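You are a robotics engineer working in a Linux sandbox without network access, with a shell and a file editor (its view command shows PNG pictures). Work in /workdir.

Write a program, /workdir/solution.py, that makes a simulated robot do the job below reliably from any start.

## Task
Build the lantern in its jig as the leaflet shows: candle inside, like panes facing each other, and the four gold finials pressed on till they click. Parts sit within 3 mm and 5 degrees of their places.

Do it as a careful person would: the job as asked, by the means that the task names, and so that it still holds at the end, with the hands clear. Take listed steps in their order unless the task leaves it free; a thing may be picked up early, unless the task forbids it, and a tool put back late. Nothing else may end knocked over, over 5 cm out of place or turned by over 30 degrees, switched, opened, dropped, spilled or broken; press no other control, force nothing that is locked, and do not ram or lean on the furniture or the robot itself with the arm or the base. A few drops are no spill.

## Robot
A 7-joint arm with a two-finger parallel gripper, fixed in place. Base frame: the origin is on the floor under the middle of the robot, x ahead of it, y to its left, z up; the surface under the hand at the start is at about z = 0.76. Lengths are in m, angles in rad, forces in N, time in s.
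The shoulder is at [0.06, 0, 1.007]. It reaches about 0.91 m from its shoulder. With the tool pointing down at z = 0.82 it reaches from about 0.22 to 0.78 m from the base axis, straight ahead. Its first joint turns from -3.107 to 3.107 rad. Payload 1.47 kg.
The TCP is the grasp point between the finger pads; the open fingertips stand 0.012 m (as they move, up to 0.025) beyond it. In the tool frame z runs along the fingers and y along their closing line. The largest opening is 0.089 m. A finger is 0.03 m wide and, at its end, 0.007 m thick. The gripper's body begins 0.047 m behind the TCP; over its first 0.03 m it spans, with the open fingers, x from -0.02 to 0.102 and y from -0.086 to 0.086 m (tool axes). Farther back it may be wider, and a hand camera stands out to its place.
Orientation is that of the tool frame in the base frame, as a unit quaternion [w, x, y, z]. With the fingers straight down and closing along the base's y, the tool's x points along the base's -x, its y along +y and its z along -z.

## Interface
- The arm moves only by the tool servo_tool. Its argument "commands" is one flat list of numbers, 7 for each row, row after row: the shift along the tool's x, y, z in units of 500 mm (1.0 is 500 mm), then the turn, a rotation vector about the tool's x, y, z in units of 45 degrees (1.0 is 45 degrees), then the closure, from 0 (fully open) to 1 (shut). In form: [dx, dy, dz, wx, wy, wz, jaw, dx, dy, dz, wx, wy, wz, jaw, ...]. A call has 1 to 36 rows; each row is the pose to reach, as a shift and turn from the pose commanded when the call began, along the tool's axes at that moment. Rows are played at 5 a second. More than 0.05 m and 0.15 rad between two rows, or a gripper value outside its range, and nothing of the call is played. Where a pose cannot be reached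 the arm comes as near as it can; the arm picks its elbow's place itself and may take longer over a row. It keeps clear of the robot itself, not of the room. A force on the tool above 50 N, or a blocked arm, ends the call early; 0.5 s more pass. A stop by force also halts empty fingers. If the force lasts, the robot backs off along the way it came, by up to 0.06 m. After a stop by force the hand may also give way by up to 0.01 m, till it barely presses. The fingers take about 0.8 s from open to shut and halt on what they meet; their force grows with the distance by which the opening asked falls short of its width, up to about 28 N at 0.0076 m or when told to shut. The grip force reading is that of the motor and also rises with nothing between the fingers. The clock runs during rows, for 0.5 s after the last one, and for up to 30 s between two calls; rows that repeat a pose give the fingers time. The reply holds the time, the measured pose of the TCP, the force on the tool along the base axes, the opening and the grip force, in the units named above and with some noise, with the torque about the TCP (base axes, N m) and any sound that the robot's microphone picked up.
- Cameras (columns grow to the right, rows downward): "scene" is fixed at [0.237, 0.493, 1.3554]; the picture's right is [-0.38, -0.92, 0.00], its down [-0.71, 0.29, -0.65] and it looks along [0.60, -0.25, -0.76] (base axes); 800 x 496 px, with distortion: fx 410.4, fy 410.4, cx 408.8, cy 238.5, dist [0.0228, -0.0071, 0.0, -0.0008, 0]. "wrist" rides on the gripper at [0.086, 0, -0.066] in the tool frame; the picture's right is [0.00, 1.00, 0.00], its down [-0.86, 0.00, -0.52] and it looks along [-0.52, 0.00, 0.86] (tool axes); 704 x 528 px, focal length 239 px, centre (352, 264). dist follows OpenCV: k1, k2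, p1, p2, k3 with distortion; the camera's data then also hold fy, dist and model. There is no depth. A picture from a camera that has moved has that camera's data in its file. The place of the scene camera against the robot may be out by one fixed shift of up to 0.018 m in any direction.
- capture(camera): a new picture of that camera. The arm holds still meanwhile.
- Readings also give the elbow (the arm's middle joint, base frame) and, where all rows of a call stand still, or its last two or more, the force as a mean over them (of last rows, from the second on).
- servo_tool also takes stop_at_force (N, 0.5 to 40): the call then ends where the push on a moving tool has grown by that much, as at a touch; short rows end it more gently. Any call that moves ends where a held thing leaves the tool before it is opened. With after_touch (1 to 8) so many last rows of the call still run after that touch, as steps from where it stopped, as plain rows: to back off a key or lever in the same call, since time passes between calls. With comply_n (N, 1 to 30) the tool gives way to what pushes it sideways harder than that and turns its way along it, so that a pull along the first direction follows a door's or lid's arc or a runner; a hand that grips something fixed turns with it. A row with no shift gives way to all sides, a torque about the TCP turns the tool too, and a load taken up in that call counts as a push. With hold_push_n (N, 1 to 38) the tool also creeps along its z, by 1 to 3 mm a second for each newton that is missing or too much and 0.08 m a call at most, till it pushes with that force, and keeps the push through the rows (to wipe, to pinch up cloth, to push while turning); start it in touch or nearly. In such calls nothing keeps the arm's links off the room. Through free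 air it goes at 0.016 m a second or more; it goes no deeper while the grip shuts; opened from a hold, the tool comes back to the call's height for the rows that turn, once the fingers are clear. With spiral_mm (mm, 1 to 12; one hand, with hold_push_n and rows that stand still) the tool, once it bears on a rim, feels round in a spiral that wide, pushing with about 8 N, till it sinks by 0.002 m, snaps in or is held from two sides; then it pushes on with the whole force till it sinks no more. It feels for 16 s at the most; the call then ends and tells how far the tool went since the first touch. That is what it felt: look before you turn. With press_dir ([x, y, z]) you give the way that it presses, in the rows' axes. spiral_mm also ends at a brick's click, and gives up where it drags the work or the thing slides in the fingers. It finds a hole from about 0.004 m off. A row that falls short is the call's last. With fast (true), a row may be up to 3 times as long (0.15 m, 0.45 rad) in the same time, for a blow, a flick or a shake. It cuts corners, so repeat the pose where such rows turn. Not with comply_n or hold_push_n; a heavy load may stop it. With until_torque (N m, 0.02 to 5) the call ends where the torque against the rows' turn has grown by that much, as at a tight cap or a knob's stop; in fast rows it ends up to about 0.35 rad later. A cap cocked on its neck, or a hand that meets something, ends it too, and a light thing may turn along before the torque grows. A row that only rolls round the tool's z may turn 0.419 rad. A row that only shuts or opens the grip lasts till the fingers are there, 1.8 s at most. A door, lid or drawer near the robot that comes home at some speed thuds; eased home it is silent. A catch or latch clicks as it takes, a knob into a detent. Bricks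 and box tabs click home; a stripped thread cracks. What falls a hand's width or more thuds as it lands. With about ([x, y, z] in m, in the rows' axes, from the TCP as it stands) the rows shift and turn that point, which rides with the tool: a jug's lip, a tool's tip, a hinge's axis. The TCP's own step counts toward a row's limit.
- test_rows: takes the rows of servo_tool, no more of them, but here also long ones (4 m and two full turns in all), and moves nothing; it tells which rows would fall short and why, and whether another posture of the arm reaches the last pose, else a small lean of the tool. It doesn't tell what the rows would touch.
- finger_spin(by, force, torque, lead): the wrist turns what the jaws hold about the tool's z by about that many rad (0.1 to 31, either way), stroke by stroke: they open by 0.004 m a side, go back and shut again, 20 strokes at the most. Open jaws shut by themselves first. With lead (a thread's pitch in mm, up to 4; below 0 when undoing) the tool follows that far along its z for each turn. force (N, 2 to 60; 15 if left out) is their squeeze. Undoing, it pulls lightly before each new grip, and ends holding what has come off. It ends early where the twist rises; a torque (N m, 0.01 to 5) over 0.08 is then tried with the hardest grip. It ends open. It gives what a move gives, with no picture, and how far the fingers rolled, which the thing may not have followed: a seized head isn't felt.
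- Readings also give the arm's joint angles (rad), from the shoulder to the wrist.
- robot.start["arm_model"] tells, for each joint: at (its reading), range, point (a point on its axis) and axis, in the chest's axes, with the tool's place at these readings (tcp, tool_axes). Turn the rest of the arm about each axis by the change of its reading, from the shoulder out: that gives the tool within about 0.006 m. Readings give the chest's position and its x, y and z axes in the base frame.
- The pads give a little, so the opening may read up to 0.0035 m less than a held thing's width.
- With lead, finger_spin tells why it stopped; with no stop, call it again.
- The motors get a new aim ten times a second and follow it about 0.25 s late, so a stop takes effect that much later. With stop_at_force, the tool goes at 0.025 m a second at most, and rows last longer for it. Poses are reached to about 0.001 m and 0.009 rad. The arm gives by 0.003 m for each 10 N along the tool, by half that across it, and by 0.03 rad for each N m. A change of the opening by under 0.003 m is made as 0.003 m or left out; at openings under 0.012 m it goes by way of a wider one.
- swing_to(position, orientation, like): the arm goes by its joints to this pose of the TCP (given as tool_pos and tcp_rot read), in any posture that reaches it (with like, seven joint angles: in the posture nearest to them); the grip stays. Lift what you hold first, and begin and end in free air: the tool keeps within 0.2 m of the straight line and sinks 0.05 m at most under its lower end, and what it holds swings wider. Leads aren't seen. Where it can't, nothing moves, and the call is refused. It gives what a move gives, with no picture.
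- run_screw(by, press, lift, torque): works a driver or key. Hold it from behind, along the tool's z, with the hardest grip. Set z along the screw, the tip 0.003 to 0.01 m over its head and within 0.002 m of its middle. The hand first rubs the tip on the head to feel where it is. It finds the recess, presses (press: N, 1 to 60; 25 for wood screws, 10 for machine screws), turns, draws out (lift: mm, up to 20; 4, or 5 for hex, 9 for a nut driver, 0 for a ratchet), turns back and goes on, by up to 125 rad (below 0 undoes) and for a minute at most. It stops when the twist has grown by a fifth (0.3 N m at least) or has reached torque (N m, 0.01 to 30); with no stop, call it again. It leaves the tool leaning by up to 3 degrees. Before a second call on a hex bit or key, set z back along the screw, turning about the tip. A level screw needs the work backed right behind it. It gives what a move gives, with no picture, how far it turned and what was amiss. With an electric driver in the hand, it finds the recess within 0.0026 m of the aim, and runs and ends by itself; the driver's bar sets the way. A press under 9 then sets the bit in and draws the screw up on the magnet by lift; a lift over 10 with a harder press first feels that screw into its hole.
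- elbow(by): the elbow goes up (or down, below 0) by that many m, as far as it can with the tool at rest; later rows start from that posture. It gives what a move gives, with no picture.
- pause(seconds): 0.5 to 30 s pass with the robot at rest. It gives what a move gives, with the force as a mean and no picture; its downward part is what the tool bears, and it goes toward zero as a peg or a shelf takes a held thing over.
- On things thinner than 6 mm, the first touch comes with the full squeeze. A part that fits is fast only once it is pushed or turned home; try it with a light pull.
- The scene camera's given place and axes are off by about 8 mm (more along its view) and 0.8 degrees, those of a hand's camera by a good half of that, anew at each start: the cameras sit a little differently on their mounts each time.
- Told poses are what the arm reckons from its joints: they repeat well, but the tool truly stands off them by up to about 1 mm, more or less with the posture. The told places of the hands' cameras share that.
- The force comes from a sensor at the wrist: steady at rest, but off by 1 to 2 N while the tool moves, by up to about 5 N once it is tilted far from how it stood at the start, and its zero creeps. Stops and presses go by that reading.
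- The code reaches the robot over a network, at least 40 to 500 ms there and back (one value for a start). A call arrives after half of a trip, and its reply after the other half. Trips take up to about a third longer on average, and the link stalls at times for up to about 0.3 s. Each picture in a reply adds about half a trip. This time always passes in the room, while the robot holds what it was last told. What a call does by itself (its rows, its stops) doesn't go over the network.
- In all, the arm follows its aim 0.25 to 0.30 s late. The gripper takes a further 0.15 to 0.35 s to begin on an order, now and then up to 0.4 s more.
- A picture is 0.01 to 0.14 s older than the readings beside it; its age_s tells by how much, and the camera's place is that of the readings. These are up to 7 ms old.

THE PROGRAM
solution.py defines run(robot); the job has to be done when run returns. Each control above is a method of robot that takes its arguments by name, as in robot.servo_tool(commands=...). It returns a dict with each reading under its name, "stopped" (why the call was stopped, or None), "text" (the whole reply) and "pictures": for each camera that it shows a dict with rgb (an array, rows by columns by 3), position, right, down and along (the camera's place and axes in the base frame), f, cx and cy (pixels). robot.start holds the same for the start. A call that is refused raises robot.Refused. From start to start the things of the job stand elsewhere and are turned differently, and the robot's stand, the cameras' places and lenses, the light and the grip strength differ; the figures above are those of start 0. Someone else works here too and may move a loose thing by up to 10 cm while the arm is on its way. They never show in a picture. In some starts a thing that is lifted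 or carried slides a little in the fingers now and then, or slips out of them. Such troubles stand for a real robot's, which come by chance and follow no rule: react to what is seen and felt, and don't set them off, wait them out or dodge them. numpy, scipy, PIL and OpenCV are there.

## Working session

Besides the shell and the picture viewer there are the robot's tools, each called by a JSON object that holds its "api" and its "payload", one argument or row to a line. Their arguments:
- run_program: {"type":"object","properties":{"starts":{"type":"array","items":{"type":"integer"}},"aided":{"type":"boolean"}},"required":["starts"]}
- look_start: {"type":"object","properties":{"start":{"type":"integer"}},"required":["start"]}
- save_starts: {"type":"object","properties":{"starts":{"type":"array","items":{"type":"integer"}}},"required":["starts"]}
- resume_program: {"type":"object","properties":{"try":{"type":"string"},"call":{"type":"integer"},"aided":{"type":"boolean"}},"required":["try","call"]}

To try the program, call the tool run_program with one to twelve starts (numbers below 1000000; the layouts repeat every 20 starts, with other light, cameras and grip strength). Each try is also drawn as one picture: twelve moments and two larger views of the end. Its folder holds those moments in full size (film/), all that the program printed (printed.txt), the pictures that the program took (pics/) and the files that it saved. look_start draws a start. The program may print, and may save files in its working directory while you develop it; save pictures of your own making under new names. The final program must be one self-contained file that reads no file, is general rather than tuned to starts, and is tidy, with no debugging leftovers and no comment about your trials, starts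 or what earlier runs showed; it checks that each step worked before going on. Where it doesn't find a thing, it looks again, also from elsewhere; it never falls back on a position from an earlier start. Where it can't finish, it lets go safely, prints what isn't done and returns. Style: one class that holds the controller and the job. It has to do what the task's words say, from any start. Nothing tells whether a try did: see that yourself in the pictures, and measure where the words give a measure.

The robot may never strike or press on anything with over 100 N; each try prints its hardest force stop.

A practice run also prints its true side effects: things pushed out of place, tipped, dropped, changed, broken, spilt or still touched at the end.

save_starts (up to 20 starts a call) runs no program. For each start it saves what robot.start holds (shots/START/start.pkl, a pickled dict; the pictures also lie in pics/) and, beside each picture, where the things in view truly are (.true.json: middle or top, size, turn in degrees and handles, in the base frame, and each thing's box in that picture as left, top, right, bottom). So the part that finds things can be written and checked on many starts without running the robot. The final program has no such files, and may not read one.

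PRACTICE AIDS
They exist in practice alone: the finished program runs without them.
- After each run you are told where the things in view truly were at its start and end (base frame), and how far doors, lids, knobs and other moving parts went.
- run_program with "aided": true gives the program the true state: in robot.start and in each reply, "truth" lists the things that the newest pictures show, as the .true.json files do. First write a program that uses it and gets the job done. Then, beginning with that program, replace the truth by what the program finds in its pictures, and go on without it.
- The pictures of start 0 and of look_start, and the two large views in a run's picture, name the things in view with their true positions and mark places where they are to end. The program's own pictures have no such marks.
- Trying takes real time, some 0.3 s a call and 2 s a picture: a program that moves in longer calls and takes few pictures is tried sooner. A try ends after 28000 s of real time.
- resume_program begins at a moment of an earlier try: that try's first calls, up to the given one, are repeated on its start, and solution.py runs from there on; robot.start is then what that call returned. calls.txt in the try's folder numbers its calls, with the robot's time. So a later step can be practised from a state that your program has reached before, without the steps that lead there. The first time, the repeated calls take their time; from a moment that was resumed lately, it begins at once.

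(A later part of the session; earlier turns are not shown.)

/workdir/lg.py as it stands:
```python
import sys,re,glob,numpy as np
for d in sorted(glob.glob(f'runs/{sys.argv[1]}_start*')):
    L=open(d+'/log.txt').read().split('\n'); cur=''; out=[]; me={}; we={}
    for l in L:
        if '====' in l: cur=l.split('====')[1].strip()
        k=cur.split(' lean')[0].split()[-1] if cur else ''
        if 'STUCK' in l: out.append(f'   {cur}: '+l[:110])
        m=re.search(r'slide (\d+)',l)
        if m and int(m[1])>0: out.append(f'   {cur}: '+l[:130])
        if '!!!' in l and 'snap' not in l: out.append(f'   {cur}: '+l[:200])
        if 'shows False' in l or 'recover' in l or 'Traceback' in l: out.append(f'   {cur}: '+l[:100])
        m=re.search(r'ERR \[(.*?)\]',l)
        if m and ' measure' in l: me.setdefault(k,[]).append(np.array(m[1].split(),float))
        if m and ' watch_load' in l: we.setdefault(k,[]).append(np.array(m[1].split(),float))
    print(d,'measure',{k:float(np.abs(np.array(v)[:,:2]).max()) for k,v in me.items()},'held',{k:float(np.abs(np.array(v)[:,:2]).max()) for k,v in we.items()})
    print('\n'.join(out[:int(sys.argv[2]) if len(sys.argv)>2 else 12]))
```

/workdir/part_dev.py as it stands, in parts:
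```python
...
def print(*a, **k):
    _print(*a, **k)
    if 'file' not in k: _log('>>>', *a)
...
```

{"api": "run_program", "payload": {
  "starts": [66,67,68,69,70,71,72,73,74,75,76,77],
  "aided": true
}}

```text
start 66: the program ran to its end; ended at 924 s after 420 calls; force stops 0; side effects: none; picture: runs/021_start66/film.png
truly, at the start (base frame, m): battery candle middle [0.495, 0.145, 0.832], turned -90.0 degrees; grooved post middle [0.535, 0.335, 0.866], turned -90.0 degrees; grooved post middle [0.535, 0.265, 0.866], turned -90.0 degrees; grooved post middle [0.61, 0.335, 0.866], turned -90.0 degrees; grooved post middle [0.61, 0.265, 0.866], turned -90.0 degrees; pink lantern pane middle [0.65, -0.205, 0.848], turned -90.0 degrees; blue lantern pane middle [0.65, -0.325, 0.848], turned -90.0 degrees; blue lantern pane middle [0.59, -0.205, 0.848], turned -90.0 degrees; pink lantern pane middle [0.59, -0.325, 0.848], turned -90.0 degrees; lantern top frame middle [0.615, 0.145, 0.83], turned -90.0 degrees; gilt finial middle [0.52, -0.17, 0.818], turned -90.0 degrees; gilt finial middle [0.52, -0.232, 0.818], turned -90.0 degrees; gilt finial middle [0.52, -0.294, 0.818], turned -90.0 degrees; gilt finial middle [0.52, -0.356, 0.818], turned -90.0 degrees; lantern foot middle [0.57, -0.03, 0.811], turned -90.0 degrees; lantern work board middle [0.57, -0.03, 0.792], turned -90.0 degrees
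truly, at the end (base frame, m): battery candle middle [0.57, -0.03, 0.848], turned -90.0 degrees; grooved post middle [0.619, -0.078, 0.874], turned -90.0 degrees; grooved post middle [0.619, 0.018, 0.874], turned -179.0 degrees; grooved post middle [0.523, -0.078, 0.874], turned -90.0 degrees; grooved post middle [0.523, 0.018, 0.874], turned 0.0 degrees; pink lantern pane middle [0.523, -0.03, 0.87], turned 90.0 degrees; blue lantern pane middle [0.571, -0.078, 0.87], turned 0.0 degrees; blue lantern pane middle [0.571, 0.017, 0.87], turned 0.0 degrees; lantern top frame middle [0.571, -0.03, 0.944], turned -90.0 degrees; gilt finial middle [0.619, 0.018, 0.941], turned -90.0 degrees; gilt finial middle [0.619, -0.079, 0.941], turned -90.0 degrees; gilt finial middle [0.523, 0.018, 0.941], turned -90.0 degrees; gilt finial middle [0.523, -0.078, 0.941], turned -90.0 degrees; lantern foot middle [0.57, -0.03, 0.811], turned -90.0 degrees; lantern work board middle [0.57, -0.03, 0.792], turned -90.0 degrees
truly, parts that move: drying box door turns from 0 (shut) to 110 (open) degrees: 0 at the start, 0 to 0 on the way, 0 at the end; drying box knob turns from -35 (shut) to 35 (open) degrees: -35 at the start, -35 to -35 on the way, -35 at the end
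The lantern is built.
calls 420 t 923.3 real 1266

start 67: the program ran to its end; ended at 774 s after 415 calls; force stops 0; side effects: none; picture: runs/021_start67/film.png
truly, at the start (base frame, m): battery candle middle [0.345, 0.245, 0.832], turned -90.0 degrees; grooved post middle [0.385, 0.435, 0.866], turned -90.0 degrees; grooved post middle [0.385, 0.365, 0.866], turned -90.0 degrees; grooved post middle [0.46, 0.435, 0.866], turned -90.0 degrees; grooved post middle [0.46, 0.365, 0.866], turned -90.0 degrees; pink lantern pane middle [0.5, -0.105, 0.848], turned -90.0 degrees; blue lantern pane middle [0.5, -0.225, 0.848], turned -90.0 degrees; blue lantern pane middle [0.44, -0.105, 0.848], turned -90.0 degrees; pink lantern pane middle [0.44, -0.225, 0.848], turned -90.0 degrees; lantern top frame middle [0.465, 0.245, 0.83], turned -90.0 degrees; gilt finial middle [0.37, -0.07, 0.818], turned -90.0 degrees; gilt finial middle [0.37, -0.132, 0.818], turned -90.0 degrees; gilt finial middle [0.37, -0.194, 0.818], turned -90.0 degrees; gilt finial middle [0.37, -0.256, 0.818], turned -90.0 degrees; lantern foot middle [0.42, 0.07, 0.811], turned -90.0 degrees; lantern work board middle [0.42, 0.07, 0.792], turned -90.0 degrees
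truly, at the end (base frame, m): battery candle middle [0.42, 0.069, 0.848], turned -90.0 degrees; grooved post middle [0.469, 0.022, 0.874], turned -90.0 degrees; grooved post middle [0.468, 0.118, 0.875], turned 180.0 degrees; grooved post middle [0.373, 0.022, 0.874], turned -90.0 degrees; grooved post middle [0.373, 0.118, 0.874], turned 0.0 degrees; pink lantern pane middle [0.372, 0.07, 0.87], turned -90.0 degrees; blue lantern pane middle [0.421, 0.022, 0.87], turned 0.0 degrees; blue lantern pane middle [0.421, 0.118, 0.87], turned 0.0 degrees; lantern top frame middle [0.42, 0.07, 0.944], turned 90.0 degrees; gilt finial middle [0.468, 0.118, 0.941], turned -90.0 degrees; gilt finial middle [0.469, 0.022, 0.941], turned -91.0 degrees; gilt finial middle [0.373, 0.118, 0.941], turned -90.0 degrees; gilt finial middle [0.373, 0.022, 0.941], turned -90.0 degrees; lantern foot middle [0.42, 0.07, 0.811], turned -90.0 degrees; lantern work board middle [0.42, 0.07, 0.792], turned -90.0 degrees
truly, parts that move: drying box door turns from 0 (shut) to 110 (open) degrees: 0 at the start, 0 to 0 on the way, 0 at the end; drying box knob turns from -35 (shut) to 35 (open) degrees: -35 at the start, -35 to -35 on the way, -35 at the end
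The lantern is built.
calls 415 t 773.5 real 1134

start 68: the program ran to its end; ended at 882 s after 423 calls; force stops 0; side effects: none; picture: runs/021_start68/film.png
truly, at the start (base frame, m): battery candle middle [0.445, 0.295, 0.832], turned -90.0 degrees; grooved post middle [0.485, 0.485, 0.866], turned -90.0 degrees; grooved post middle [0.485, 0.415, 0.866], turned -90.0 degrees; grooved post middle [0.56, 0.485, 0.866], turned -90.0 degrees; grooved post middle [0.56, 0.415, 0.866], turned -90.0 degrees; pink lantern pane middle [0.6, -0.055, 0.848], turned -90.0 degrees; blue lantern pane middle [0.6, -0.175, 0.848], turned -90.0 degrees; blue lantern pane middle [0.54, -0.055, 0.848], turned -90.0 degrees; pink lantern pane middle [0.54, -0.175, 0.848], turned -90.0 degrees; lantern top frame middle [0.565, 0.295, 0.83], turned -90.0 degrees; gilt finial middle [0.47, -0.02, 0.818], turned -90.0 degrees; gilt finial middle [0.47, -0.082, 0.818], turned -90.0 degrees; gilt finial middle [0.47, -0.144, 0.818], turned -90.0 degrees; gilt finial middle [0.47, -0.206, 0.818], turned -90.0 degrees; lantern foot middle [0.52, 0.12, 0.811], turned -90.0 degrees; lantern work board middle [0.52, 0.12, 0.792], turned -90.0 degrees
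truly, at the end (base frame, m): battery candle middle [0.52, 0.12, 0.848], turned -90.0 degrees; grooved post middle [0.569, 0.168, 0.874], turned 1.0 degrees; grooved post middle [0.473, 0.073, 0.875], turned -91.0 degrees; grooved post middle [0.473, 0.168, 0.874], turned 180.0 degrees; pink lantern pane middle [0.473, 0.121, 0.87], turned -90.0 degrees; blue lantern pane middle [0.522, 0.072, 0.87], turned 0.0 degrees; blue lantern pane middle [0.521, 0.168, 0.87], turned 0.0 degrees; lantern top frame middle [0.521, 0.12, 0.944], turned 90.0 degrees; gilt finial middle [0.569, 0.168, 0.941], turned -90.0 degrees; gilt finial middle [0.569, 0.072, 0.941], turned -90.0 degrees; gilt finial middle [0.473, 0.168, 0.941], turned -90.0 degrees; gilt finial middle [0.473, 0.073, 0.941], turned -90.0 degrees; lantern foot middle [0.521, 0.12, 0.811], turned -90.0 degrees; lantern work board middle [0.52, 0.12, 0.792], turned -90.0 degrees
truly, parts that move: drying box door turns from 0 (shut) to 110 (open) degrees: 0 at the start, 0 to 0 on the way, 0 at the end; drying box knob turns from -35 (shut) to 35 (open) degrees: -35 at the start, -35 to -35 on the way, -35 at the end
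The lantern is built.
calls 423 t 882.2 real 1215

start 69: the program ran to its end; ended at 774 s after 448 calls; force stops 0; side effects: none; picture: runs/021_start69/film.png
truly, at the start (base frame, m): battery candle middle [0.345, 0.195, 0.832], turned -90.0 degrees; grooved post middle [0.385, 0.385, 0.866], turned -90.0 degrees; grooved post middle [0.385, 0.315, 0.866], turned -90.0 degrees; grooved post middle [0.46, 0.385, 0.866], turned -90.0 degrees; grooved post middle [0.46, 0.315, 0.866], turned -90.0 degrees; pink lantern pane middle [0.5, -0.155, 0.848], turned -90.0 degrees; blue lantern pane middle [0.5, -0.275, 0.848], turned -90.0 degrees; blue lantern pane middle [0.44, -0.155, 0.848], turned -90.0 degrees; pink lantern pane middle [0.44, -0.275, 0.848], turned -90.0 degrees; lantern top frame middle [0.465, 0.195, 0.83], turned -90.0 degrees; gilt finial middle [0.37, -0.12, 0.818], turned -90.0 degrees; gilt finial middle [0.37, -0.182, 0.818], turned -90.0 degrees; gilt finial middle [0.37, -0.244, 0.818], turned -90.0 degrees; gilt finial middle [0.37, -0.306, 0.818], turned -90.0 degrees; lantern foot middle [0.42, 0.02, 0.811], turned -90.0 degrees; lantern work board middle [0.42, 0.02, 0.792], turned -90.0 degrees
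truly, at the end (base frame, m): battery candle middle [0.42, 0.02, 0.848], turned -90.0 degrees; grooved post middle [0.469, 0.068, 0.874], turned 0.0 degrees; grooved post middle [0.372, -0.028, 0.875], turned -91.0 degrees; grooved post middle [0.373, 0.068, 0.874], turned 0.0 degrees; pink lantern pane middle [0.373, 0.02, 0.87], turned 90.0 degrees; blue lantern pane middle [0.421, -0.029, 0.87], turned 0.0 degrees; blue lantern pane middle [0.421, 0.068, 0.87], turned 0.0 degrees; lantern top frame middle [0.42, 0.02, 0.944], turned -90.0 degrees; gilt finial middle [0.469, 0.068, 0.941], turned -91.0 degrees; gilt finial middle [0.469, -0.028, 0.941], turned -90.0 degrees; gilt finial middle [0.373, 0.068, 0.941], turned -90.0 degrees; gilt finial middle [0.372, -0.028, 0.941], turned -90.0 degrees; lantern foot middle [0.42, 0.02, 0.811], turned -90.0 degrees; lantern work board middle [0.42, 0.02, 0.792], turned -90.0 degrees
truly, parts that move: drying box door turns from 0 (shut) to 110 (open) degrees: 0 at the start, 0 to 0 on the way, 0 at the end; drying box knob turns from -35 (shut) to 35 (open) degrees: -35 at the start, -35 to -35 on the way, -35 at the end
The lantern is built.
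calls 448 t 774.3 real 1155

start 70: the program ran to its end; ended at 849 s after 420 calls; force stops 0; side effects: none; picture: runs/021_start70/film.png
truly, at the start (base frame, m): battery candle middle [0.495, 0.295, 0.832], turned -90.0 degrees; grooved post middle [0.535, 0.485, 0.866], turned -90.0 degrees; grooved post middle [0.535, 0.415, 0.866], turned -90.0 degrees; grooved post middle [0.61, 0.485, 0.866], turned -90.0 degrees; grooved post middle [0.61, 0.415, 0.866], turned -90.0 degrees; pink lantern pane middle [0.65, -0.055, 0.848], turned -90.0 degrees; blue lantern pane middle [0.65, -0.175, 0.848], turned -90.0 degrees; blue lantern pane middle [0.59, -0.055, 0.848], turned -90.0 degrees; pink lantern pane middle [0.59, -0.175, 0.848], turned -90.0 degrees; lantern top frame middle [0.615, 0.295, 0.83], turned -90.0 degrees; gilt finial middle [0.52, -0.02, 0.818], turned -90.0 degrees; gilt finial middle [0.52, -0.082, 0.818], turned -90.0 degrees; gilt finial middle [0.52, -0.144, 0.818], turned -90.0 degrees; gilt finial middle [0.52, -0.206, 0.818], turned -90.0 degrees; lantern foot middle [0.57, 0.12, 0.811], turned -90.0 degrees; lantern work board middle [0.57, 0.12, 0.792], turned -90.0 degrees
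truly, at the end (base frame, m): battery candle middle [0.571, 0.12, 0.848], turned -95.0 degrees; grooved post middle [0.618, 0.072, 0.874], turned -92.0 degrees; grooved post middle [0.619, 0.168, 0.874], turned 180.0 degrees; grooved post middle [0.523, 0.072, 0.874], turned -90.0 degrees; grooved post middle [0.523, 0.168, 0.874], turned 179.0 degrees; pink lantern pane middle [0.522, 0.12, 0.87], turned -90.0 degrees; blue lantern pane middle [0.571, 0.073, 0.87], turned 0.0 degrees; blue lantern pane middle [0.571, 0.168, 0.87], turned 0.0 degrees; pink lantern pane middle [0.619, 0.121, 0.87], turned -90.0 degrees; lantern top frame middle [0.57, 0.12, 0.944], turned 90.0 degrees; gilt finial middle [0.619, 0.168, 0.941], turned -88.0 degrees; gilt finial middle [0.618, 0.072, 0.941], turned -90.0 degrees; gilt finial middle [0.523, 0.168, 0.941], turned -90.0 degrees; gilt finial middle [0.523, 0.072, 0.941], turned -90.0 degrees; lantern foot middle [0.57, 0.12, 0.811], turned -90.0 degrees; lantern work board middle [0.57, 0.12, 0.792], turned -90.0 degrees
truly, parts that move: drying box door turns from 0 (shut) to 110 (open) degrees: 0 at the start, 0 to 0 on the way, 0 at the end; drying box knob turns from -35 (shut) to 35 (open) degrees: -35 at the start, -35 to -35 on the way, -35 at the end
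The lantern is built.
calls 420 t 848.7 real 1198

start 71: the program ran to its end; ended at 828 s after 420 calls; force stops 0; side effects: none; picture: runs/021_start71/film.png
truly, at the start (base frame, m): battery candle middle [0.395, 0.145, 0.832], turned -90.0 degrees; grooved post middle [0.435, 0.335, 0.866], turned -90.0 degrees; grooved post middle [0.435, 0.265, 0.866], turned -90.0 degrees; grooved post middle [0.51, 0.335, 0.866], turned -90.0 degrees; grooved post middle [0.51, 0.265, 0.866], turned -90.0 degrees; pink lantern pane middle [0.55, -0.205, 0.848], turned -90.0 degrees; blue lantern pane middle [0.55, -0.325, 0.848], turned -90.0 degrees; blue lantern pane middle [0.49, -0.205, 0.848], turned -90.0 degrees; pink lantern pane middle [0.49, -0.325, 0.848], turned -90.0 degrees; lantern top frame middle [0.515, 0.145, 0.83], turned -90.0 degrees; gilt finial middle [0.42, -0.17, 0.818], turned -90.0 degrees; gilt finial middle [0.42, -0.232, 0.818], turned -90.0 degrees; gilt finial middle [0.42, -0.294, 0.818], turned -90.0 degrees; gilt finial middle [0.42, -0.356, 0.818], turned -90.0 degrees; lantern foot middle [0.47, -0.03, 0.811], turned -90.0 degrees; lantern work board middle [0.47, -0.03, 0.792], turned -90.0 degrees
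truly, at the end (base frame, m): battery candle middle [0.471, -0.03, 0.848], turned -90.0 degrees; grooved post middle [0.519, 0.018, 0.874], turned 0.0 degrees; grooved post middle [0.423, 0.018, 0.874], turned 0.0 degrees; blue lantern pane middle [0.471, -0.078, 0.87], turned 180.0 degrees; blue lantern pane middle [0.471, 0.018, 0.87], turned 0.0 degrees; pink lantern pane middle [0.423, -0.029, 0.87], turned -90.0 degrees; lantern top frame middle [0.471, -0.03, 0.944], turned -90.0 degrees; gilt finial middle [0.519, 0.018, 0.941], turned -90.0 degrees; gilt finial middle [0.519, -0.078, 0.941], turned -88.0 degrees; gilt finial middle [0.423, 0.018, 0.941], turned -90.0 degrees; gilt finial middle [0.423, -0.078, 0.941], turned -90.0 degrees; lantern foot middle [0.47, -0.03, 0.811], turned -90.0 degrees; lantern work board middle [0.47, -0.03, 0.792], turned -90.0 degrees
truly, parts that move: drying box door turns from 0 (shut) to 110 (open) degrees: 0 at the start, 0 to 0 on the way, 0 at the end; drying box knob turns from -35 (shut) to 35 (open) degrees: -35 at the start, -35 to -35 on the way, -35 at the end
The lantern is built.
calls 420 t 828.3 real 1167

start 72: the program ran to its end; ended at 808 s after 420 calls; force stops 0; side effects: none; picture: runs/021_start72/film.png
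truly, at the start (base frame, m): battery candle middle [0.395, 0.195, 0.832], turned -90.0 degrees; grooved post middle [0.435, 0.385, 0.866], turned -90.0 degrees; grooved post middle [0.435, 0.315, 0.866], turned -90.0 degrees; grooved post middle [0.51, 0.385, 0.866], turned -90.0 degrees; grooved post middle [0.51, 0.315, 0.866], turned -90.0 degrees; pink lantern pane middle [0.55, -0.155, 0.848], turned -90.0 degrees; blue lantern pane middle [0.55, -0.275, 0.848], turned -90.0 degrees; blue lantern pane middle [0.49, -0.155, 0.848], turned -90.0 degrees; pink lantern pane middle [0.49, -0.275, 0.848], turned -90.0 degrees; lantern top frame middle [0.515, 0.195, 0.83], turned -90.0 degrees; gilt finial middle [0.42, -0.12, 0.818], turned -90.0 degrees; gilt finial middle [0.42, -0.182, 0.818], turned -90.0 degrees; gilt finial middle [0.42, -0.244, 0.818], turned -90.0 degrees; gilt finial middle [0.42, -0.306, 0.818], turned -90.0 degrees; lantern foot middle [0.47, 0.02, 0.811], turned -90.0 degrees; lantern work board middle [0.47, 0.02, 0.792], turned -90.0 degrees
truly, at the end (base frame, m): battery candle middle [0.469, 0.02, 0.848], turned -90.0 degrees; grooved post middle [0.518, 0.068, 0.874], turned 1.0 degrees; grooved post middle [0.422, -0.028, 0.874], turned -90.0 degrees; grooved post middle [0.422, 0.068, 0.874], turned 0.0 degrees; pink lantern pane middle [0.422, 0.021, 0.87], turned -90.0 degrees; blue lantern pane middle [0.47, -0.028, 0.87], turned 0.0 degrees; blue lantern pane middle [0.471, 0.068, 0.87], turned 0.0 degrees; lantern top frame middle [0.47, 0.02, 0.944], turned 90.0 degrees; gilt finial middle [0.518, 0.068, 0.941], turned -90.0 degrees; gilt finial middle [0.518, -0.028, 0.941], turned -90.0 degrees; gilt finial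 middle [0.422, 0.068, 0.941], turned -90.0 degrees; gilt finial middle [0.422, -0.028, 0.941], turned -91.0 degrees; lantern foot middle [0.47, 0.02, 0.811], turned -90.0 degrees; lantern work board middle [0.47, 0.02, 0.792], turned -90.0 degrees
truly, parts that move: drying box door turns from 0 (shut) to 110 (open) degrees: 0 at the start, 0 to 0 on the way, 0 at the end; drying box knob turns from -35 (shut) to 35 (open) degrees: -35 at the start, -35 to -35 on the way, -35 at the end
The lantern is built.
calls 420 t 808.4 real 1153

start 73: the program ran to its end; ended at 753 s after 421 calls; force stops 0; side effects: none; picture: runs/021_start73/film.png
truly, at the start (base frame, m): battery candle middle [0.395, 0.145, 0.832], turned -90.0 degrees; grooved post middle [0.435, 0.335, 0.866], turned -90.0 degrees; grooved post middle [0.435, 0.265, 0.866], turned -90.0 degrees; grooved post middle [0.51, 0.335, 0.866], turned -90.0 degrees; grooved post middle [0.51, 0.265, 0.866], turned -90.0 degrees; pink lantern pane middle [0.55, -0.205, 0.848], turned -90.0 degrees; blue lantern pane middle [0.55, -0.325, 0.848], turned -90.0 degrees; blue lantern pane middle [0.49, -0.205, 0.848], turned -90.0 degrees; pink lantern pane middle [0.49, -0.325, 0.848], turned -90.0 degrees; lantern top frame middle [0.515, 0.145, 0.83], turned -90.0 degrees; gilt finial middle [0.42, -0.17, 0.818], turned -90.0 degrees; gilt finial middle [0.42, -0.232, 0.818], turned -90.0 degrees; gilt finial middle [0.42, -0.294, 0.818], turned -90.0 degrees; gilt finial middle [0.42, -0.356, 0.818], turned -90.0 degrees; lantern foot middle [0.47, -0.03, 0.811], turned -90.0 degrees
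truly, at the end (base frame, m): battery candle middle [0.469, -0.03, 0.848], turned -90.0 degrees; grooved post middle [0.518, 0.018, 0.874], turned 1.0 degrees; grooved post middle [0.422, -0.078, 0.875], turned -90.0 degrees; grooved post middle [0.422, 0.018, 0.874], turned 1.0 degrees; blue lantern pane middle [0.471, -0.078, 0.87], turned 180.0 degrees; blue lantern pane middle [0.471, 0.018, 0.87], turned 0.0 degrees; pink lantern pane middle [0.423, -0.03, 0.87], turned -90.0 degrees; lantern top frame middle [0.47, -0.03, 0.944], turned -90.0 degrees; gilt finial middle [0.518, 0.018, 0.941], turned -90.0 degrees; gilt finial middle [0.518, -0.078, 0.941], turned -90.0 degrees; gilt finial middle [0.422, 0.018, 0.941], turned -90.0 degrees; gilt finial middle [0.422, -0.078, 0.941], turned -90.0 degrees; lantern foot middle [0.47, -0.03, 0.811], turned -90.0 degrees; lantern work board middle [0.47, -0.03, 0.792], turned -90.0 degrees
truly, parts that move: drying box door turns from 0 (shut) to 110 (open) degrees: 0 at the start, 0 to 0 on the way, 0 at the end; drying box knob turns from -35 (shut) to 35 (open) degrees: -35 at the start, -35 to -35 on the way, -35 at the end
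The lantern is built.
calls 421 t 753.5 real 1146

start 74: the program ran to its end; ended at 893 s after 422 calls; force stops 0; side effects: none; picture: runs/021_start74/film.png
truly, at the start (base frame, m): battery candle middle [0.445, 0.245, 0.832], turned -90.0 degrees; grooved post middle [0.485, 0.435, 0.866], turned -90.0 degrees; grooved post middle [0.485, 0.365, 0.866], turned -90.0 degrees; grooved post middle [0.56, 0.435, 0.866], turned -90.0 degrees; grooved post middle [0.56, 0.365, 0.866], turned -90.0 degrees; pink lantern pane middle [0.6, -0.105, 0.848], turned -90.0 degrees; blue lantern pane middle [0.6, -0.225, 0.848], turned -90.0 degrees; blue lantern pane middle [0.54, -0.105, 0.848], turned -90.0 degrees; pink lantern pane middle [0.54, -0.225, 0.848], turned -90.0 degrees; lantern top frame middle [0.565, 0.245, 0.83], turned -90.0 degrees; gilt finial middle [0.47, -0.07, 0.818], turned -90.0 degrees; gilt finial middle [0.47, -0.132, 0.818], turned -90.0 degrees; gilt finial middle [0.47, -0.194, 0.818], turned -90.0 degrees; gilt finial middle [0.47, -0.256, 0.818], turned -90.0 degrees; lantern foot middle [0.52, 0.07, 0.811], turned -90.0 degrees; lantern work board middle [0.52, 0.07, 0.792], turned -90.0 degrees
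truly, at the end (base frame, m): battery candle middle [0.52, 0.07, 0.848], turned -90.0 degrees; grooved post middle [0.569, 0.022, 0.874], turned -90.0 degrees; grooved post middle [0.569, 0.118, 0.874], turned 2.0 degrees; grooved post middle [0.473, 0.022, 0.874], turned -90.0 degrees; grooved post middle [0.473, 0.118, 0.874], turned 0.0 degrees; pink lantern pane middle [0.472, 0.069, 0.87], turned -90.0 degrees; blue lantern pane middle [0.521, 0.022, 0.87], turned 0.0 degrees; blue lantern pane middle [0.521, 0.118, 0.87], turned 0.0 degrees; pink lantern pane middle [0.569, 0.07, 0.87], turned -90.0 degrees; lantern top frame middle [0.52, 0.07, 0.944], turned 90.0 degrees; gilt finial middle [0.569, 0.118, 0.941], turned -90.0 degrees; gilt finial middle [0.569, 0.022, 0.941], turned -90.0 degrees; gilt finial middle [0.473, 0.118, 0.941], turned -89.0 degrees; gilt finial middle [0.473, 0.022, 0.941], turned -90.0 degrees; lantern foot middle [0.52, 0.07, 0.811], turned -90.0 degrees; lantern work board middle [0.52, 0.07, 0.792], turned -90.0 degrees
truly, parts that move: drying box door turns from 0 (shut) to 110 (open) degrees: 0 at the start, 0 to 0 on the way, 0 at the end
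The lantern is built.
calls 422 t 892.5 real 1215

start 75: the program ran to its end; ended at 737 s after 417 calls; force stops 0; side effects: none; picture: runs/021_start75/film.png
truly, at the start (base frame, m): battery candle middle [0.495, 0.195, 0.832], turned -90.0 degrees; grooved post middle [0.535, 0.385, 0.866], turned -90.0 degrees; grooved post middle [0.535, 0.315, 0.866], turned -90.0 degrees; grooved post middle [0.61, 0.385, 0.866], turned -90.0 degrees; grooved post middle [0.61, 0.315, 0.866], turned -90.0 degrees; pink lantern pane middle [0.65, -0.155, 0.848], turned -90.0 degrees; blue lantern pane middle [0.65, -0.275, 0.848], turned -90.0 degrees; blue lantern pane middle [0.59, -0.155, 0.848], turned -90.0 degrees; pink lantern pane middle [0.59, -0.275, 0.848], turned -90.0 degrees; lantern top frame middle [0.615, 0.195, 0.83], turned -90.0 degrees; gilt finial middle [0.52, -0.12, 0.818], turned -90.0 degrees; gilt finial middle [0.52, -0.182, 0.818], turned -90.0 degrees; gilt finial middle [0.52, -0.244, 0.818], turned -90.0 degrees; gilt finial middle [0.52, -0.306, 0.818], turned -90.0 degrees
truly, at the end (base frame, m): battery candle middle [0.57, 0.02, 0.848], turned -90.0 degrees; grooved post middle [0.619, 0.068, 0.874], turned 0.0 degrees; grooved post middle [0.523, -0.028, 0.874], turned -90.0 degrees; grooved post middle [0.523, 0.068, 0.874], turned 0.0 degrees; pink lantern pane middle [0.523, 0.02, 0.87], turned -90.0 degrees; blue lantern pane middle [0.571, -0.029, 0.87], turned 0.0 degrees; blue lantern pane middle [0.571, 0.067, 0.87], turned 0.0 degrees; lantern top frame middle [0.57, 0.02, 0.944], turned 90.0 degrees; gilt finial middle [0.619, 0.068, 0.941], turned -91.0 degrees; gilt finial middle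 [0.619, -0.028, 0.941], turned -90.0 degrees; gilt finial middle [0.523, 0.068, 0.941], turned -90.0 degrees; gilt finial middle [0.523, -0.028, 0.941], turned -90.0 degrees; lantern foot middle [0.57, 0.02, 0.811], turned -90.0 degrees; lantern work board middle [0.57, 0.02, 0.792], turned -90.0 degrees
truly, parts that move: drying box door turns from 0 (shut) to 110 (open) degrees: 0 at the start, 0 to 0 on the way, 0 at the end; drying box knob turns from -35 (shut) to 35 (open) degrees: -35 at the start, -35 to -35 on the way, -35 at the end
The lantern is built.
calls 417 t 736.8 real 1132

start 76: the program ran to its end; ended at 785 s after 426 calls; force stops 0; side effects: none; picture: runs/021_start76/film.png
truly, at the start (base frame, m): battery candle middle [0.395, 0.145, 0.832], turned -90.0 degrees; grooved post middle [0.435, 0.335, 0.866], turned -90.0 degrees; grooved post middle [0.435, 0.265, 0.866], turned -90.0 degrees; grooved post middle [0.51, 0.335, 0.866], turned -90.0 degrees; grooved post middle [0.51, 0.265, 0.866], turned -90.0 degrees; pink lantern pane middle [0.55, -0.205, 0.848], turned -90.0 degrees; blue lantern pane middle [0.55, -0.325, 0.848], turned -90.0 degrees; blue lantern pane middle [0.49, -0.205, 0.848], turned -90.0 degrees; pink lantern pane middle [0.49, -0.325, 0.848], turned -90.0 degrees; lantern top frame middle [0.515, 0.145, 0.83], turned -90.0 degrees; gilt finial middle [0.42, -0.17, 0.818], turned -90.0 degrees; gilt finial middle [0.42, -0.232, 0.818], turned -90.0 degrees; gilt finial middle [0.42, -0.294, 0.818], turned -90.0 degrees; gilt finial middle [0.42, -0.356, 0.818], turned -90.0 degrees
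truly, at the end (base frame, m): battery candle middle [0.47, -0.03, 0.848], turned -90.0 degrees; grooved post middle [0.519, 0.018, 0.874], turned 0.0 degrees; grooved post middle [0.423, 0.018, 0.874], turned -1.0 degrees; blue lantern pane middle [0.471, -0.078, 0.87], turned 180.0 degrees; blue lantern pane middle [0.471, 0.017, 0.87], turned 0.0 degrees; pink lantern pane middle [0.422, -0.03, 0.87], turned 90.0 degrees; lantern top frame middle [0.47, -0.03, 0.944], turned -90.0 degrees; gilt finial middle [0.519, 0.018, 0.941], turned -90.0 degrees; gilt finial middle [0.519, -0.078, 0.941], turned -89.0 degrees; gilt finial middle [0.423, 0.018, 0.941], turned -88.0 degrees; gilt finial middle [0.422, -0.078, 0.941], turned -87.0 degrees; lantern foot middle [0.47, -0.03, 0.811], turned -90.0 degrees; lantern work board middle [0.47, -0.03, 0.792], turned -90.0 degrees
truly, parts that move: drying box door turns from 0 (shut) to 110 (open) degrees: 0 at the start, 0 to 0 on the way, 0 at the end; drying box knob turns from -35 (shut) to 35 (open) degrees: -35 at the start, -35 to -35 on the way, -35 at the end
The lantern is built.
calls 426 t 785.1 real 1174

start 77: the program ran to its end; ended at 954 s after 477 calls; force stops 0; side effects: none; picture: runs/021_start77/film.png
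truly, at the start (base frame, m): battery candle middle [0.345, 0.095, 0.832], turned -90.0 degrees; grooved post middle [0.385, 0.285, 0.866], turned -90.0 degrees; grooved post middle [0.385, 0.215, 0.866], turned -90.0 degrees; grooved post middle [0.46, 0.285, 0.866], turned -90.0 degrees; grooved post middle [0.46, 0.215, 0.866], turned -90.0 degrees; pink lantern pane middle [0.5, -0.255, 0.848], turned -90.0 degrees; blue lantern pane middle [0.5, -0.375, 0.848], turned -90.0 degrees; blue lantern pane middle [0.44, -0.255, 0.848], turned -90.0 degrees; pink lantern pane middle [0.44, -0.375, 0.848], turned -90.0 degrees; lantern top frame middle [0.465, 0.095, 0.83], turned -90.0 degrees; gilt finial middle [0.37, -0.22, 0.818], turned -90.0 degrees; gilt finial middle [0.37, -0.282, 0.818], turned -90.0 degrees; gilt finial middle [0.37, -0.344, 0.818], turned -90.0 degrees; gilt finial middle [0.37, -0.406, 0.818], turned -90.0 degrees; lantern foot middle [0.42, -0.08, 0.811], turned -90.0 degrees; lantern work board middle [0.42, -0.08, 0.792], turned -90.0 degrees
truly, at the end (base frame, m): battery candle middle [0.421, -0.08, 0.848], turned -58.0 degrees; grooved post middle [0.469, -0.032, 0.874], turned -180.0 degrees; grooved post middle [0.373, -0.128, 0.874], turned -89.0 degrees; grooved post middle [0.373, -0.032, 0.874], turned 0.0 degrees; blue lantern pane middle [0.422, -0.128, 0.87], turned -180.0 degrees; blue lantern pane middle [0.422, -0.033, 0.87], turned 0.0 degrees; pink lantern pane middle [0.373, -0.08, 0.87], turned 90.0 degrees; lantern top frame middle [0.42, -0.08, 0.944], turned -90.0 degrees; gilt finial middle [0.469, -0.032, 0.941], turned -90.0 degrees; gilt finial middle [0.469, -0.128, 0.941], turned -90.0 degrees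; gilt finial middle [0.373, -0.032, 0.941], turned -89.0 degrees; gilt finial middle [0.373, -0.128, 0.941], turned -90.0 degrees; lantern foot middle [0.42, -0.08, 0.811], turned -90.0 degrees; lantern work board middle [0.42, -0.08, 0.792], turned -90.0 degrees
truly, parts that move: drying box door turns from 0 (shut) to 110 (open) degrees: 0 at the start, 0 to 0 on the way, 0 at the end; drying box knob turns from -35 (shut) to 35 (open) degrees: -35 at the start, -35 to -35 on the way, -35 at the end
Trying again: the candle is not where it was.
The lantern is built.
calls 477 t 953.9 real 1356
```

```bash
cd /workdir && cp part_a.py part_a_v6.py && cp part_b.py part_b_v6.py && python lg.py 021 8; grep -h "joints" runs/021_*/log.txt | sed 's/.*joints //' | python -c "
import sys,numpy as np
J=np.array([eval(l.split(']')[0]+']') for l in sys.stdin]); print(J.min(0),J.max(0))"; grep -c swing_to runs/021_*/calls.txt
```

```text
runs/021_start66 measure {'candle': 0.7, 'post': 0.4, 'pane': 0.2, 'frame': 0.2, 'finial': 0.4} held {'candle': 0.6, 'post': 1.1, 'pane': 1.0, 'frame': 0.8, 'finial': 1.1}
   post lean 0 pick -0 place -0: [98 t212 p98] watch_load slide 1 [-0.4 -0.1 86.7] [-0.  0. -0.] ERR [-1.1  0.4 -2.4] true yaw -90.0 tilt 0 
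   post lean 0 pick -0 place -0: [102 t224 p102] watch_load slide 1 [-0.4 -0.1 86.7] [-0.  0. -0.] ERR [-1.1 -0.3 -2.4] true yaw -90.0 tilt 0 
   finial lean 0 pick -0 place -0: [310 t700 p310] watch_load slide 1 [-0.3 -0.9 31. ] [ 0.1  0.  -0. ] ERR [-0.4  1.1 -3.1] true yaw -90.0 tilt 0 
   finial lean 0 pick -0 place -0: [368 t817 p368] watch_load slide 1 [-0.7 -0.6 30.8] [ 0.1 -0.  -0. ] ERR [ 0.7  0.3 -2.7] true yaw -90.0 tilt 1 
runs/021_start67 measure {'candle': 1.0, 'post': 0.4, 'pane': 0.6, 'frame': 0.3, 'finial': 0.7} held {'candle': 1.2, 'post': 0.8, 'pane': 1.8, 'frame': 0.3, 'finial': 1.2}
   post lean 0 pick 90 place 0: [74 t133 p74] watch_load slide 2 [-0.7  0.1 88.5] [-0. -0.  0.] ERR [-0.  -0.2 -1.5] true yaw -180.0 tilt 0 
   post lean 0 pick 90 place 0: [78 t143 p78] watch_load slide 2 [-0.7  0.1 88.5] [-0.1  0.  -0. ] ERR [ 0.3 -0.2 -1.1] true yaw -180.0 tilt 0 
   post lean 0 pick 0 place 0: [96 t175 p96] watch_load slide 2 [-0.2 -0.  88.2] [ 0.1 -0.   0. ] ERR [-0.2 -0.1 -1. ] true yaw -90.0 tilt 0 
   post lean 0 pick 0 place 0: [100 t186 p100] watch_load slide 2 [-0.2  0.  88.2] [ 0.  0. -0.] ERR [-0.3 -0.2 -1.1] true yaw -90.0 tilt 0 
   post lean 0 pick 0 place 0: [102 t187 p102] watch_load slide 2 [-0.2  0.  88.2] [ 0.  0. -0.] ERR [ 0.5  0.2 -1.2] true yaw -90.0 tilt 0 
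   blue pane lean 0 pick -90 place 0: [234 t452 p229] descend h 30.2 F [-0.6, -0.2, 1.0] T [-0.01, 0.07, -0.02] STUCK 
   finial lean 0 pick 0 place 0: [336 t635 p336] watch_load slide 1 [-0.7  0.8 30.7] [-0.1  0.   0. ] ERR [ 0.3 -1.2 -2.4] true yaw -90.0 tilt 0 
   finial lean 0 pick 0 place 0: [398 t745 p398] watch_load slide 1 [ 0.2  0.1 30.8] [ 0.1 -0.   0. ] ERR [ 0.5  0.  -2.6] true yaw -90.0 tilt 1 
runs/021_start68 measure {'candle': 1.6, 'post': 1.0, 'pane': 1.4, 'frame': 1.5, 'finial': 1.8} held {'candle': 2.0, 'post': 2.0, 'pane': 1.6, 'frame': 0.6, 'finial': 2.1}
   post lean 0 pick -90 place 0: [74 t151 p74] watch_load slide 1 [-0.6  0.2 86.8] [-0.1  0.   0. ] ERR [ 0.5  0.8 -2.2] true yaw -1.0 tilt 1 
   post lean 0 pick -90 place 0: [78 t162 p78] watch_load slide 1 [-0.6  0.1 86.8] [-0. -0.  0.] ERR [ 0.   0.4 -2.3] true yaw -1.0 tilt 0 
   post lean 20 pick -0 place 0: [144 t300 p144] watch_load slide 1 [-25.8   0.2  82.6] [ -0. -20.  -0.] ERR [ 0.8 -0.3 -1.8] true yaw -90.0 tilt 0 
   post lean 20 pick -0 place 0: [148 t311 p148] watch_load slide 1 [-25.8   0.2  82.6] [ -0. -20.  -0.] ERR [ 1.2 -0.3 -1.6] true yaw -90.0 tilt 0 
   finial lean 0 pick 0 place 0: [344 t732 p344] watch_load slide 1 [-0.1 -0.8 30.8] [ 0.  0. -0.] ERR [ 2.   0.4 -1.9] true yaw -90.0 tilt 0 
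   finial lean 0 pick 0 place 0: [403 t844 p403] watch_load slide 1 [-0.8 -0.5 31.2] [ 0. -0.  0.] ERR [ 1.3  0.9 -1.8] true yaw -90.0 tilt 0 
runs/021_start69 measure {'candle': 0.1, 'post': 0.5, 'pane': 0.7, 'frame': 0.4, 'finial': 0.8} held {'candle': 0.8, 'post': 1.2, 'pane': 0.9, 'frame': 3.9, 'finial': 1.2}
   post lean 0 pick -90 place -0: [74 t128 p74] watch_load slide 1 [ 0.1  0.  86.5] [-0.  0.  0.] ERR [-1.2  0.8 -1.5] true yaw 0.0 tilt 0 
   post lean 0 pick -90 place -0: [78 t138 p78] watch_load slide 1 [ 0.1  0.  86.5] [-0.  0.  0.] ERR [-0.6 -0.2 -1.1] true yaw 0.0 tilt 0 
   post lean 0 pick -0 place -0: [96 t169 p96] watch_load slide 1 [ 0.2  0.  86.6] [ 0.  0. -0.] ERR [-0.6  0.5 -1.4] true yaw -90.0 tilt 0 
   post lean 0 pick -0 place -0: [100 t179 p100] watch_load slide 1 [ 0.2  0.1 86.6] [-0.1 -0.  -0. ] ERR [-0.   0.6 -1.8] true yaw -90.0 tilt 0 
   pink pane lean 0 pick -90 place 90: [175 t324 p170] descend h 5.9 F [-0.1, 0.4, 0.8] T [0.0, 0.08, 0.02] STUCK 
   top frame lean 0 pick 90 place 90: [293 t533 p291] descend h 17.4 F [0.1, 0.6, -1.1] T [-0.09, 0.05, 0.01] STUCK 
   top frame lean 0 pick 90 place 90: [298 t540 p296] descend h 17.7 F [0.3, 0.6, -0.9] T [-0.07, 0.05, 0.0] STUCK 
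   top frame lean 0 pick 90 place 90: [309 t551 p307] descend h 12.4 F [0.2, 0.6, -1.0] T [-0.12, 0.07, 0.0] STUCK 
runs/021_start70 measure {'candle': 0.9, 'post': 1.0, 'pane': 0.8, 'frame': 0.6, 'finial': 0.8} held {'candle': 0.9, 'post': 0.9, 'pane': 1.1, 'frame': 0.5, 'finial': 1.8}
   post lean 20 pick 0 place 0: [100 t204 p100] watch_load slide 2 [-25.6  -0.1  83.9] [  0. -20.   0.] ERR [ 0.  -0.7 -0.3] true yaw -90.0 tilt 0 
   post lean 20 pick 0 place 0: [102 t206 p102] watch_load slide 2 [-25.6  -0.1  83.9] [ -0. -20.  -0.] ERR [ 0.1 -0.6 -0.3] true yaw -90.0 tilt 0 
   post lean 20 pick 90 place 0: [120 t242 p120] watch_load slide 1 [-25.8  -0.1  83. ] [  0.1 -20.    0. ] ERR [-0.3 -0.5 -2. ] true yaw 180.0 tilt 0 
   post lean 20 pick 90 place 0: [124 t253 p124] watch_load slide 1 [-25.8  -0.1  83. ] [  0.1 -20.    0. ] ERR [ 0.3 -0.8 -2.1] true yaw 180.0 tilt 0 
   post lean 20 pick 90 place 0: [126 t255 p126] watch_load slide 1 [-25.8  -0.1  83. ] [  0.1 -20.    0. ] ERR [ 0.1 -0.3 -2.2] true yaw 180.0 tilt 0 
   post lean 30 pick -1 place 0: [144 t292 p144] watch_load slide 1 [-37.5  -0.5  77.7] [  0.3 -30.    0.1] ERR [-0.1 -0.4 -2.2] true yaw -90.0 tilt 0 
   post lean 30 pick -1 place 0: [148 t303 p148] watch_load slide 4 [-39.   -0.2  80.3] [  0.2 -30.    0.1] ERR [ 0.9 -0.6 -2.9] true yaw -90.0 tilt 0 
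   finial lean 0 pick 0 place 0: [306 t642 p306] watch_load slide 1 [-0.3 -1.2 30.2] [ 0.2  0.  -0. ] ERR [ 0.5  0.1 -2.4] true yaw -90.0 tilt 1 
runs/021_start71 measure {'candle': 0.4, 'post': 0.6, 'pane': 0.5, 'frame': 0.5, 'finial': 0.5} held {'candle': 0.8, 'post': 0.6, 'pane': 0.9, 'frame': 2.4, 'finial': 1.4}
   finial lean 0 pick -0 place -0: [343 t687 p343] watch_load slide 1 [-0.2 -0.8 31.1] [ 0.1  0.  -0. ] ERR [ 0.5  0.9 -3.9] true yaw -90.0 tilt 0 
runs/021_start72 measure {'candle': 0.4, 'post': 0.6, 'pane': 0.3, 'frame': 0.3, 'finial': 0.1} held {'candle': 1.1, 'post': 0.7, 'pane': 0.7, 'frame': 0.4, 'finial': 0.8}
   finial lean 0 pick 0 place 0: [401 t774 p401] watch_load slide 1 [-0.1 -0.1 30.5] [ 0. -0.  0.] ERR [-0.2 -0.2 -2.6] true yaw -90.0 tilt 1 
runs/021_start73 measure {'candle': 0.8, 'post': 1.2, 'pane': 1.1, 'frame': 0.6, 'finial': 0.9} held {'candle': 1.2, 'post': 1.3, 'pane': 1.4, 'frame': 1.1, 'finial': 1.3}
   finial lean 0 pick -0 place -0: [372 t673 p372] watch_load slide 1 [ 0.5  0.  30.8] [-0.  0.  0.] ERR [-0.  -0.8 -3. ] true yaw -90.0 tilt 1 
   finial lean 0 pick -0 place -0: [403 t722 p403] watch_load slide 1 [-0.8 -0.  31. ] [ 0. -0. -0.] ERR [ 0.4 -1.  -3.6] true yaw -90.0 tilt 0 
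runs/021_start74 measure {'candle': 0.4, 'post': 0.4, 'pane': 0.4, 'frame': 0.1, 'finial': 0.3} held {'candle': 0.5, 'post': 0.6, 'pane': 0.9, 'frame': 0.5, 'finial': 0.7}

runs/021_start75 measure {'candle': 0.5, 'post': 1.1, 'pane': 1.1, 'frame': 0.9, 'finial': 1.1} held {'candle': 1.1, 'post': 1.1, 'pane': 1.4, 'frame': 0.9, 'finial': 0.9}
   finial lean 0 pick 0 place 0: [303 t554 p303] watch_load slide 1 [-0.1  0.1 31. ] [-0. -0. -0.] ERR [-0.5  0.8 -1.9] true yaw -90.0 tilt 0 
   finial lean 0 pick 0 place 0: [306 t560 p306] watch_load slide 1 [-0.1  0.1 31. ] [-0.  0. -0.] ERR [-0.3  0.5 -2.1] true yaw -90.0 tilt 0 
   finial lean 0 pick 0 place 0: [308 t561 p308] watch_load slide 1 [-0.1  0.1 31. ] [-0.  0. -0.] ERR [-0.5  0.2 -2.3] true yaw -90.0 tilt 0 
   finial lean 0 pick 0 place 0: [367 t656 p367] watch_load slide 1 [-0.2  0.  30.9] [-0.  0.  0.] ERR [ 0.  -0.2 -2.3] true yaw -90.0 tilt 0 
   finial lean 0 pick 0 place 0: [399 t706 p399] watch_load slide 1 [-0.1  0.3 30.5] [-0.  0.  0.] ERR [-0.9  0.2 -2.4] true yaw -90.0 tilt 1 
runs/021_start76 measure {'candle': 0.8, 'post': 0.5, 'pane': 0.4, 'frame': 0.1, 'finial': 0.7} held {'candle': 0.9, 'post': 1.1, 'pane': 0.7, 'frame': 0.8, 'finial': 1.1}
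   finial lean 0 pick -0 place -0: [309 t593 p309] watch_load slide 1 [-0.4 -0.3 31. ] [ 0.1  0.  -0. ] ERR [ 0.   0.3 -2.9] true yaw -90.0 tilt 0 
   finial lean 0 pick -0 place -0: [312 t598 p312] watch_load slide 1 [-0.4 -0.6 31. ] [ 0.2  0.  -0. ] ERR [ 0.1  0.8 -2.8] true yaw -90.0 tilt 0 
   finial lean 0 pick -0 place -0: [316 t601 p316] watch_load slide 1 [-0.4 -0.6 31. ] [ 0.1  0.  -0. ] ERR [-0.1  1.  -3.1] true yaw -90.0 tilt 0 
   finial lean 0 pick -0 place -0: [376 t702 p376] watch_load slide 1 [-0.3 -0.  31.4] [-0. -0.  0.] ERR [ 0.7  0.6 -2.1] true yaw -90.0 tilt 0 
   finial lean 0 pick -0 place -0: [407 t753 p407] watch_load slide 1 [-0.4  0.1 31. ] [0. 0. 0.] ERR [ 1.1  0.  -2.9] true yaw -90.0 tilt 1 
runs/021_start77 measure {'candle': 0.2, 'post': 0.7, 'pane': 0.7, 'frame': 0.5, 'finial': 0.7} held {'candle': 0.9, 'post': 1.2, 'pane': 1.0, 'frame': 0.4, 'finial': 1.1}
   candle lean 0 pick -0 place -0: [47 t93 p46] recover  
   candle lean 0 pick -0 place -0: [48 t93 p48] shows False ERR [ 97.3 -82.7  15.2] true yaw -90.0 tilt 0 
   candle lean 0 pick -0 place -0: [51 t96 p51] shows False ERR [ 97.3 -82.7  15.2] true yaw -90.0 tilt 0 
   candle lean 0 pick -0 place -0: [55 t101 p55] shows False ERR [ 97.3 -82.7  15.2] true yaw -90.0 tilt 0 
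   post lean 0 pick 89 place -0: [122 t226 p122] watch_load slide 1 [-0.  -0.2 86.2] [ 0.1  0.  -0. ] ERR [-0.4  0.8 -2.1] true yaw -180.0 tilt 0 
   post lean 0 pick 89 place -0: [126 t237 p126] watch_load slide 1 [-0.  -0.2 86.2] [ 0.1 -0.   0. ] ERR [-1.2  0.8 -1.2] true yaw -180.0 tilt 0 
   post lean 0 pick 89 place -0: [128 t239 p128] watch_load slide 1 [-0.  -0.1 86.2] [ 0.1  0.  -0. ] ERR [-1.2  0.9 -1.5] true yaw 180.0 tilt 0 
   finial lean 0 pick -0 place -0: [360 t738 p360] watch_load slide 1 [-0.2  0.2 30.2] [ 0. -0. -0.] ERR [-0.2  0.4 -2.4] true yaw -90.0 tilt 0 
[-0.421 -1.225 -2.079  1.223 -1.014  0.822 -1.36 ] [2.335 0.698 0.674 2.829 0.562 1.515 2.423]
runs/021_start66/calls.txt:1
runs/021_start67/calls.txt:2
runs/021_start68/calls.txt:2
runs/021_start69/calls.txt:1
runs/021_start70/calls.txt:2
runs/021_start71/calls.txt:1
runs/021_start72/calls.txt:2
runs/021_start73/calls.txt:1
runs/021_start74/calls.txt:2
runs/021_start75/calls.txt:2
runs/021_start76/calls.txt:1
runs/021_start77/calls.txt:3
```

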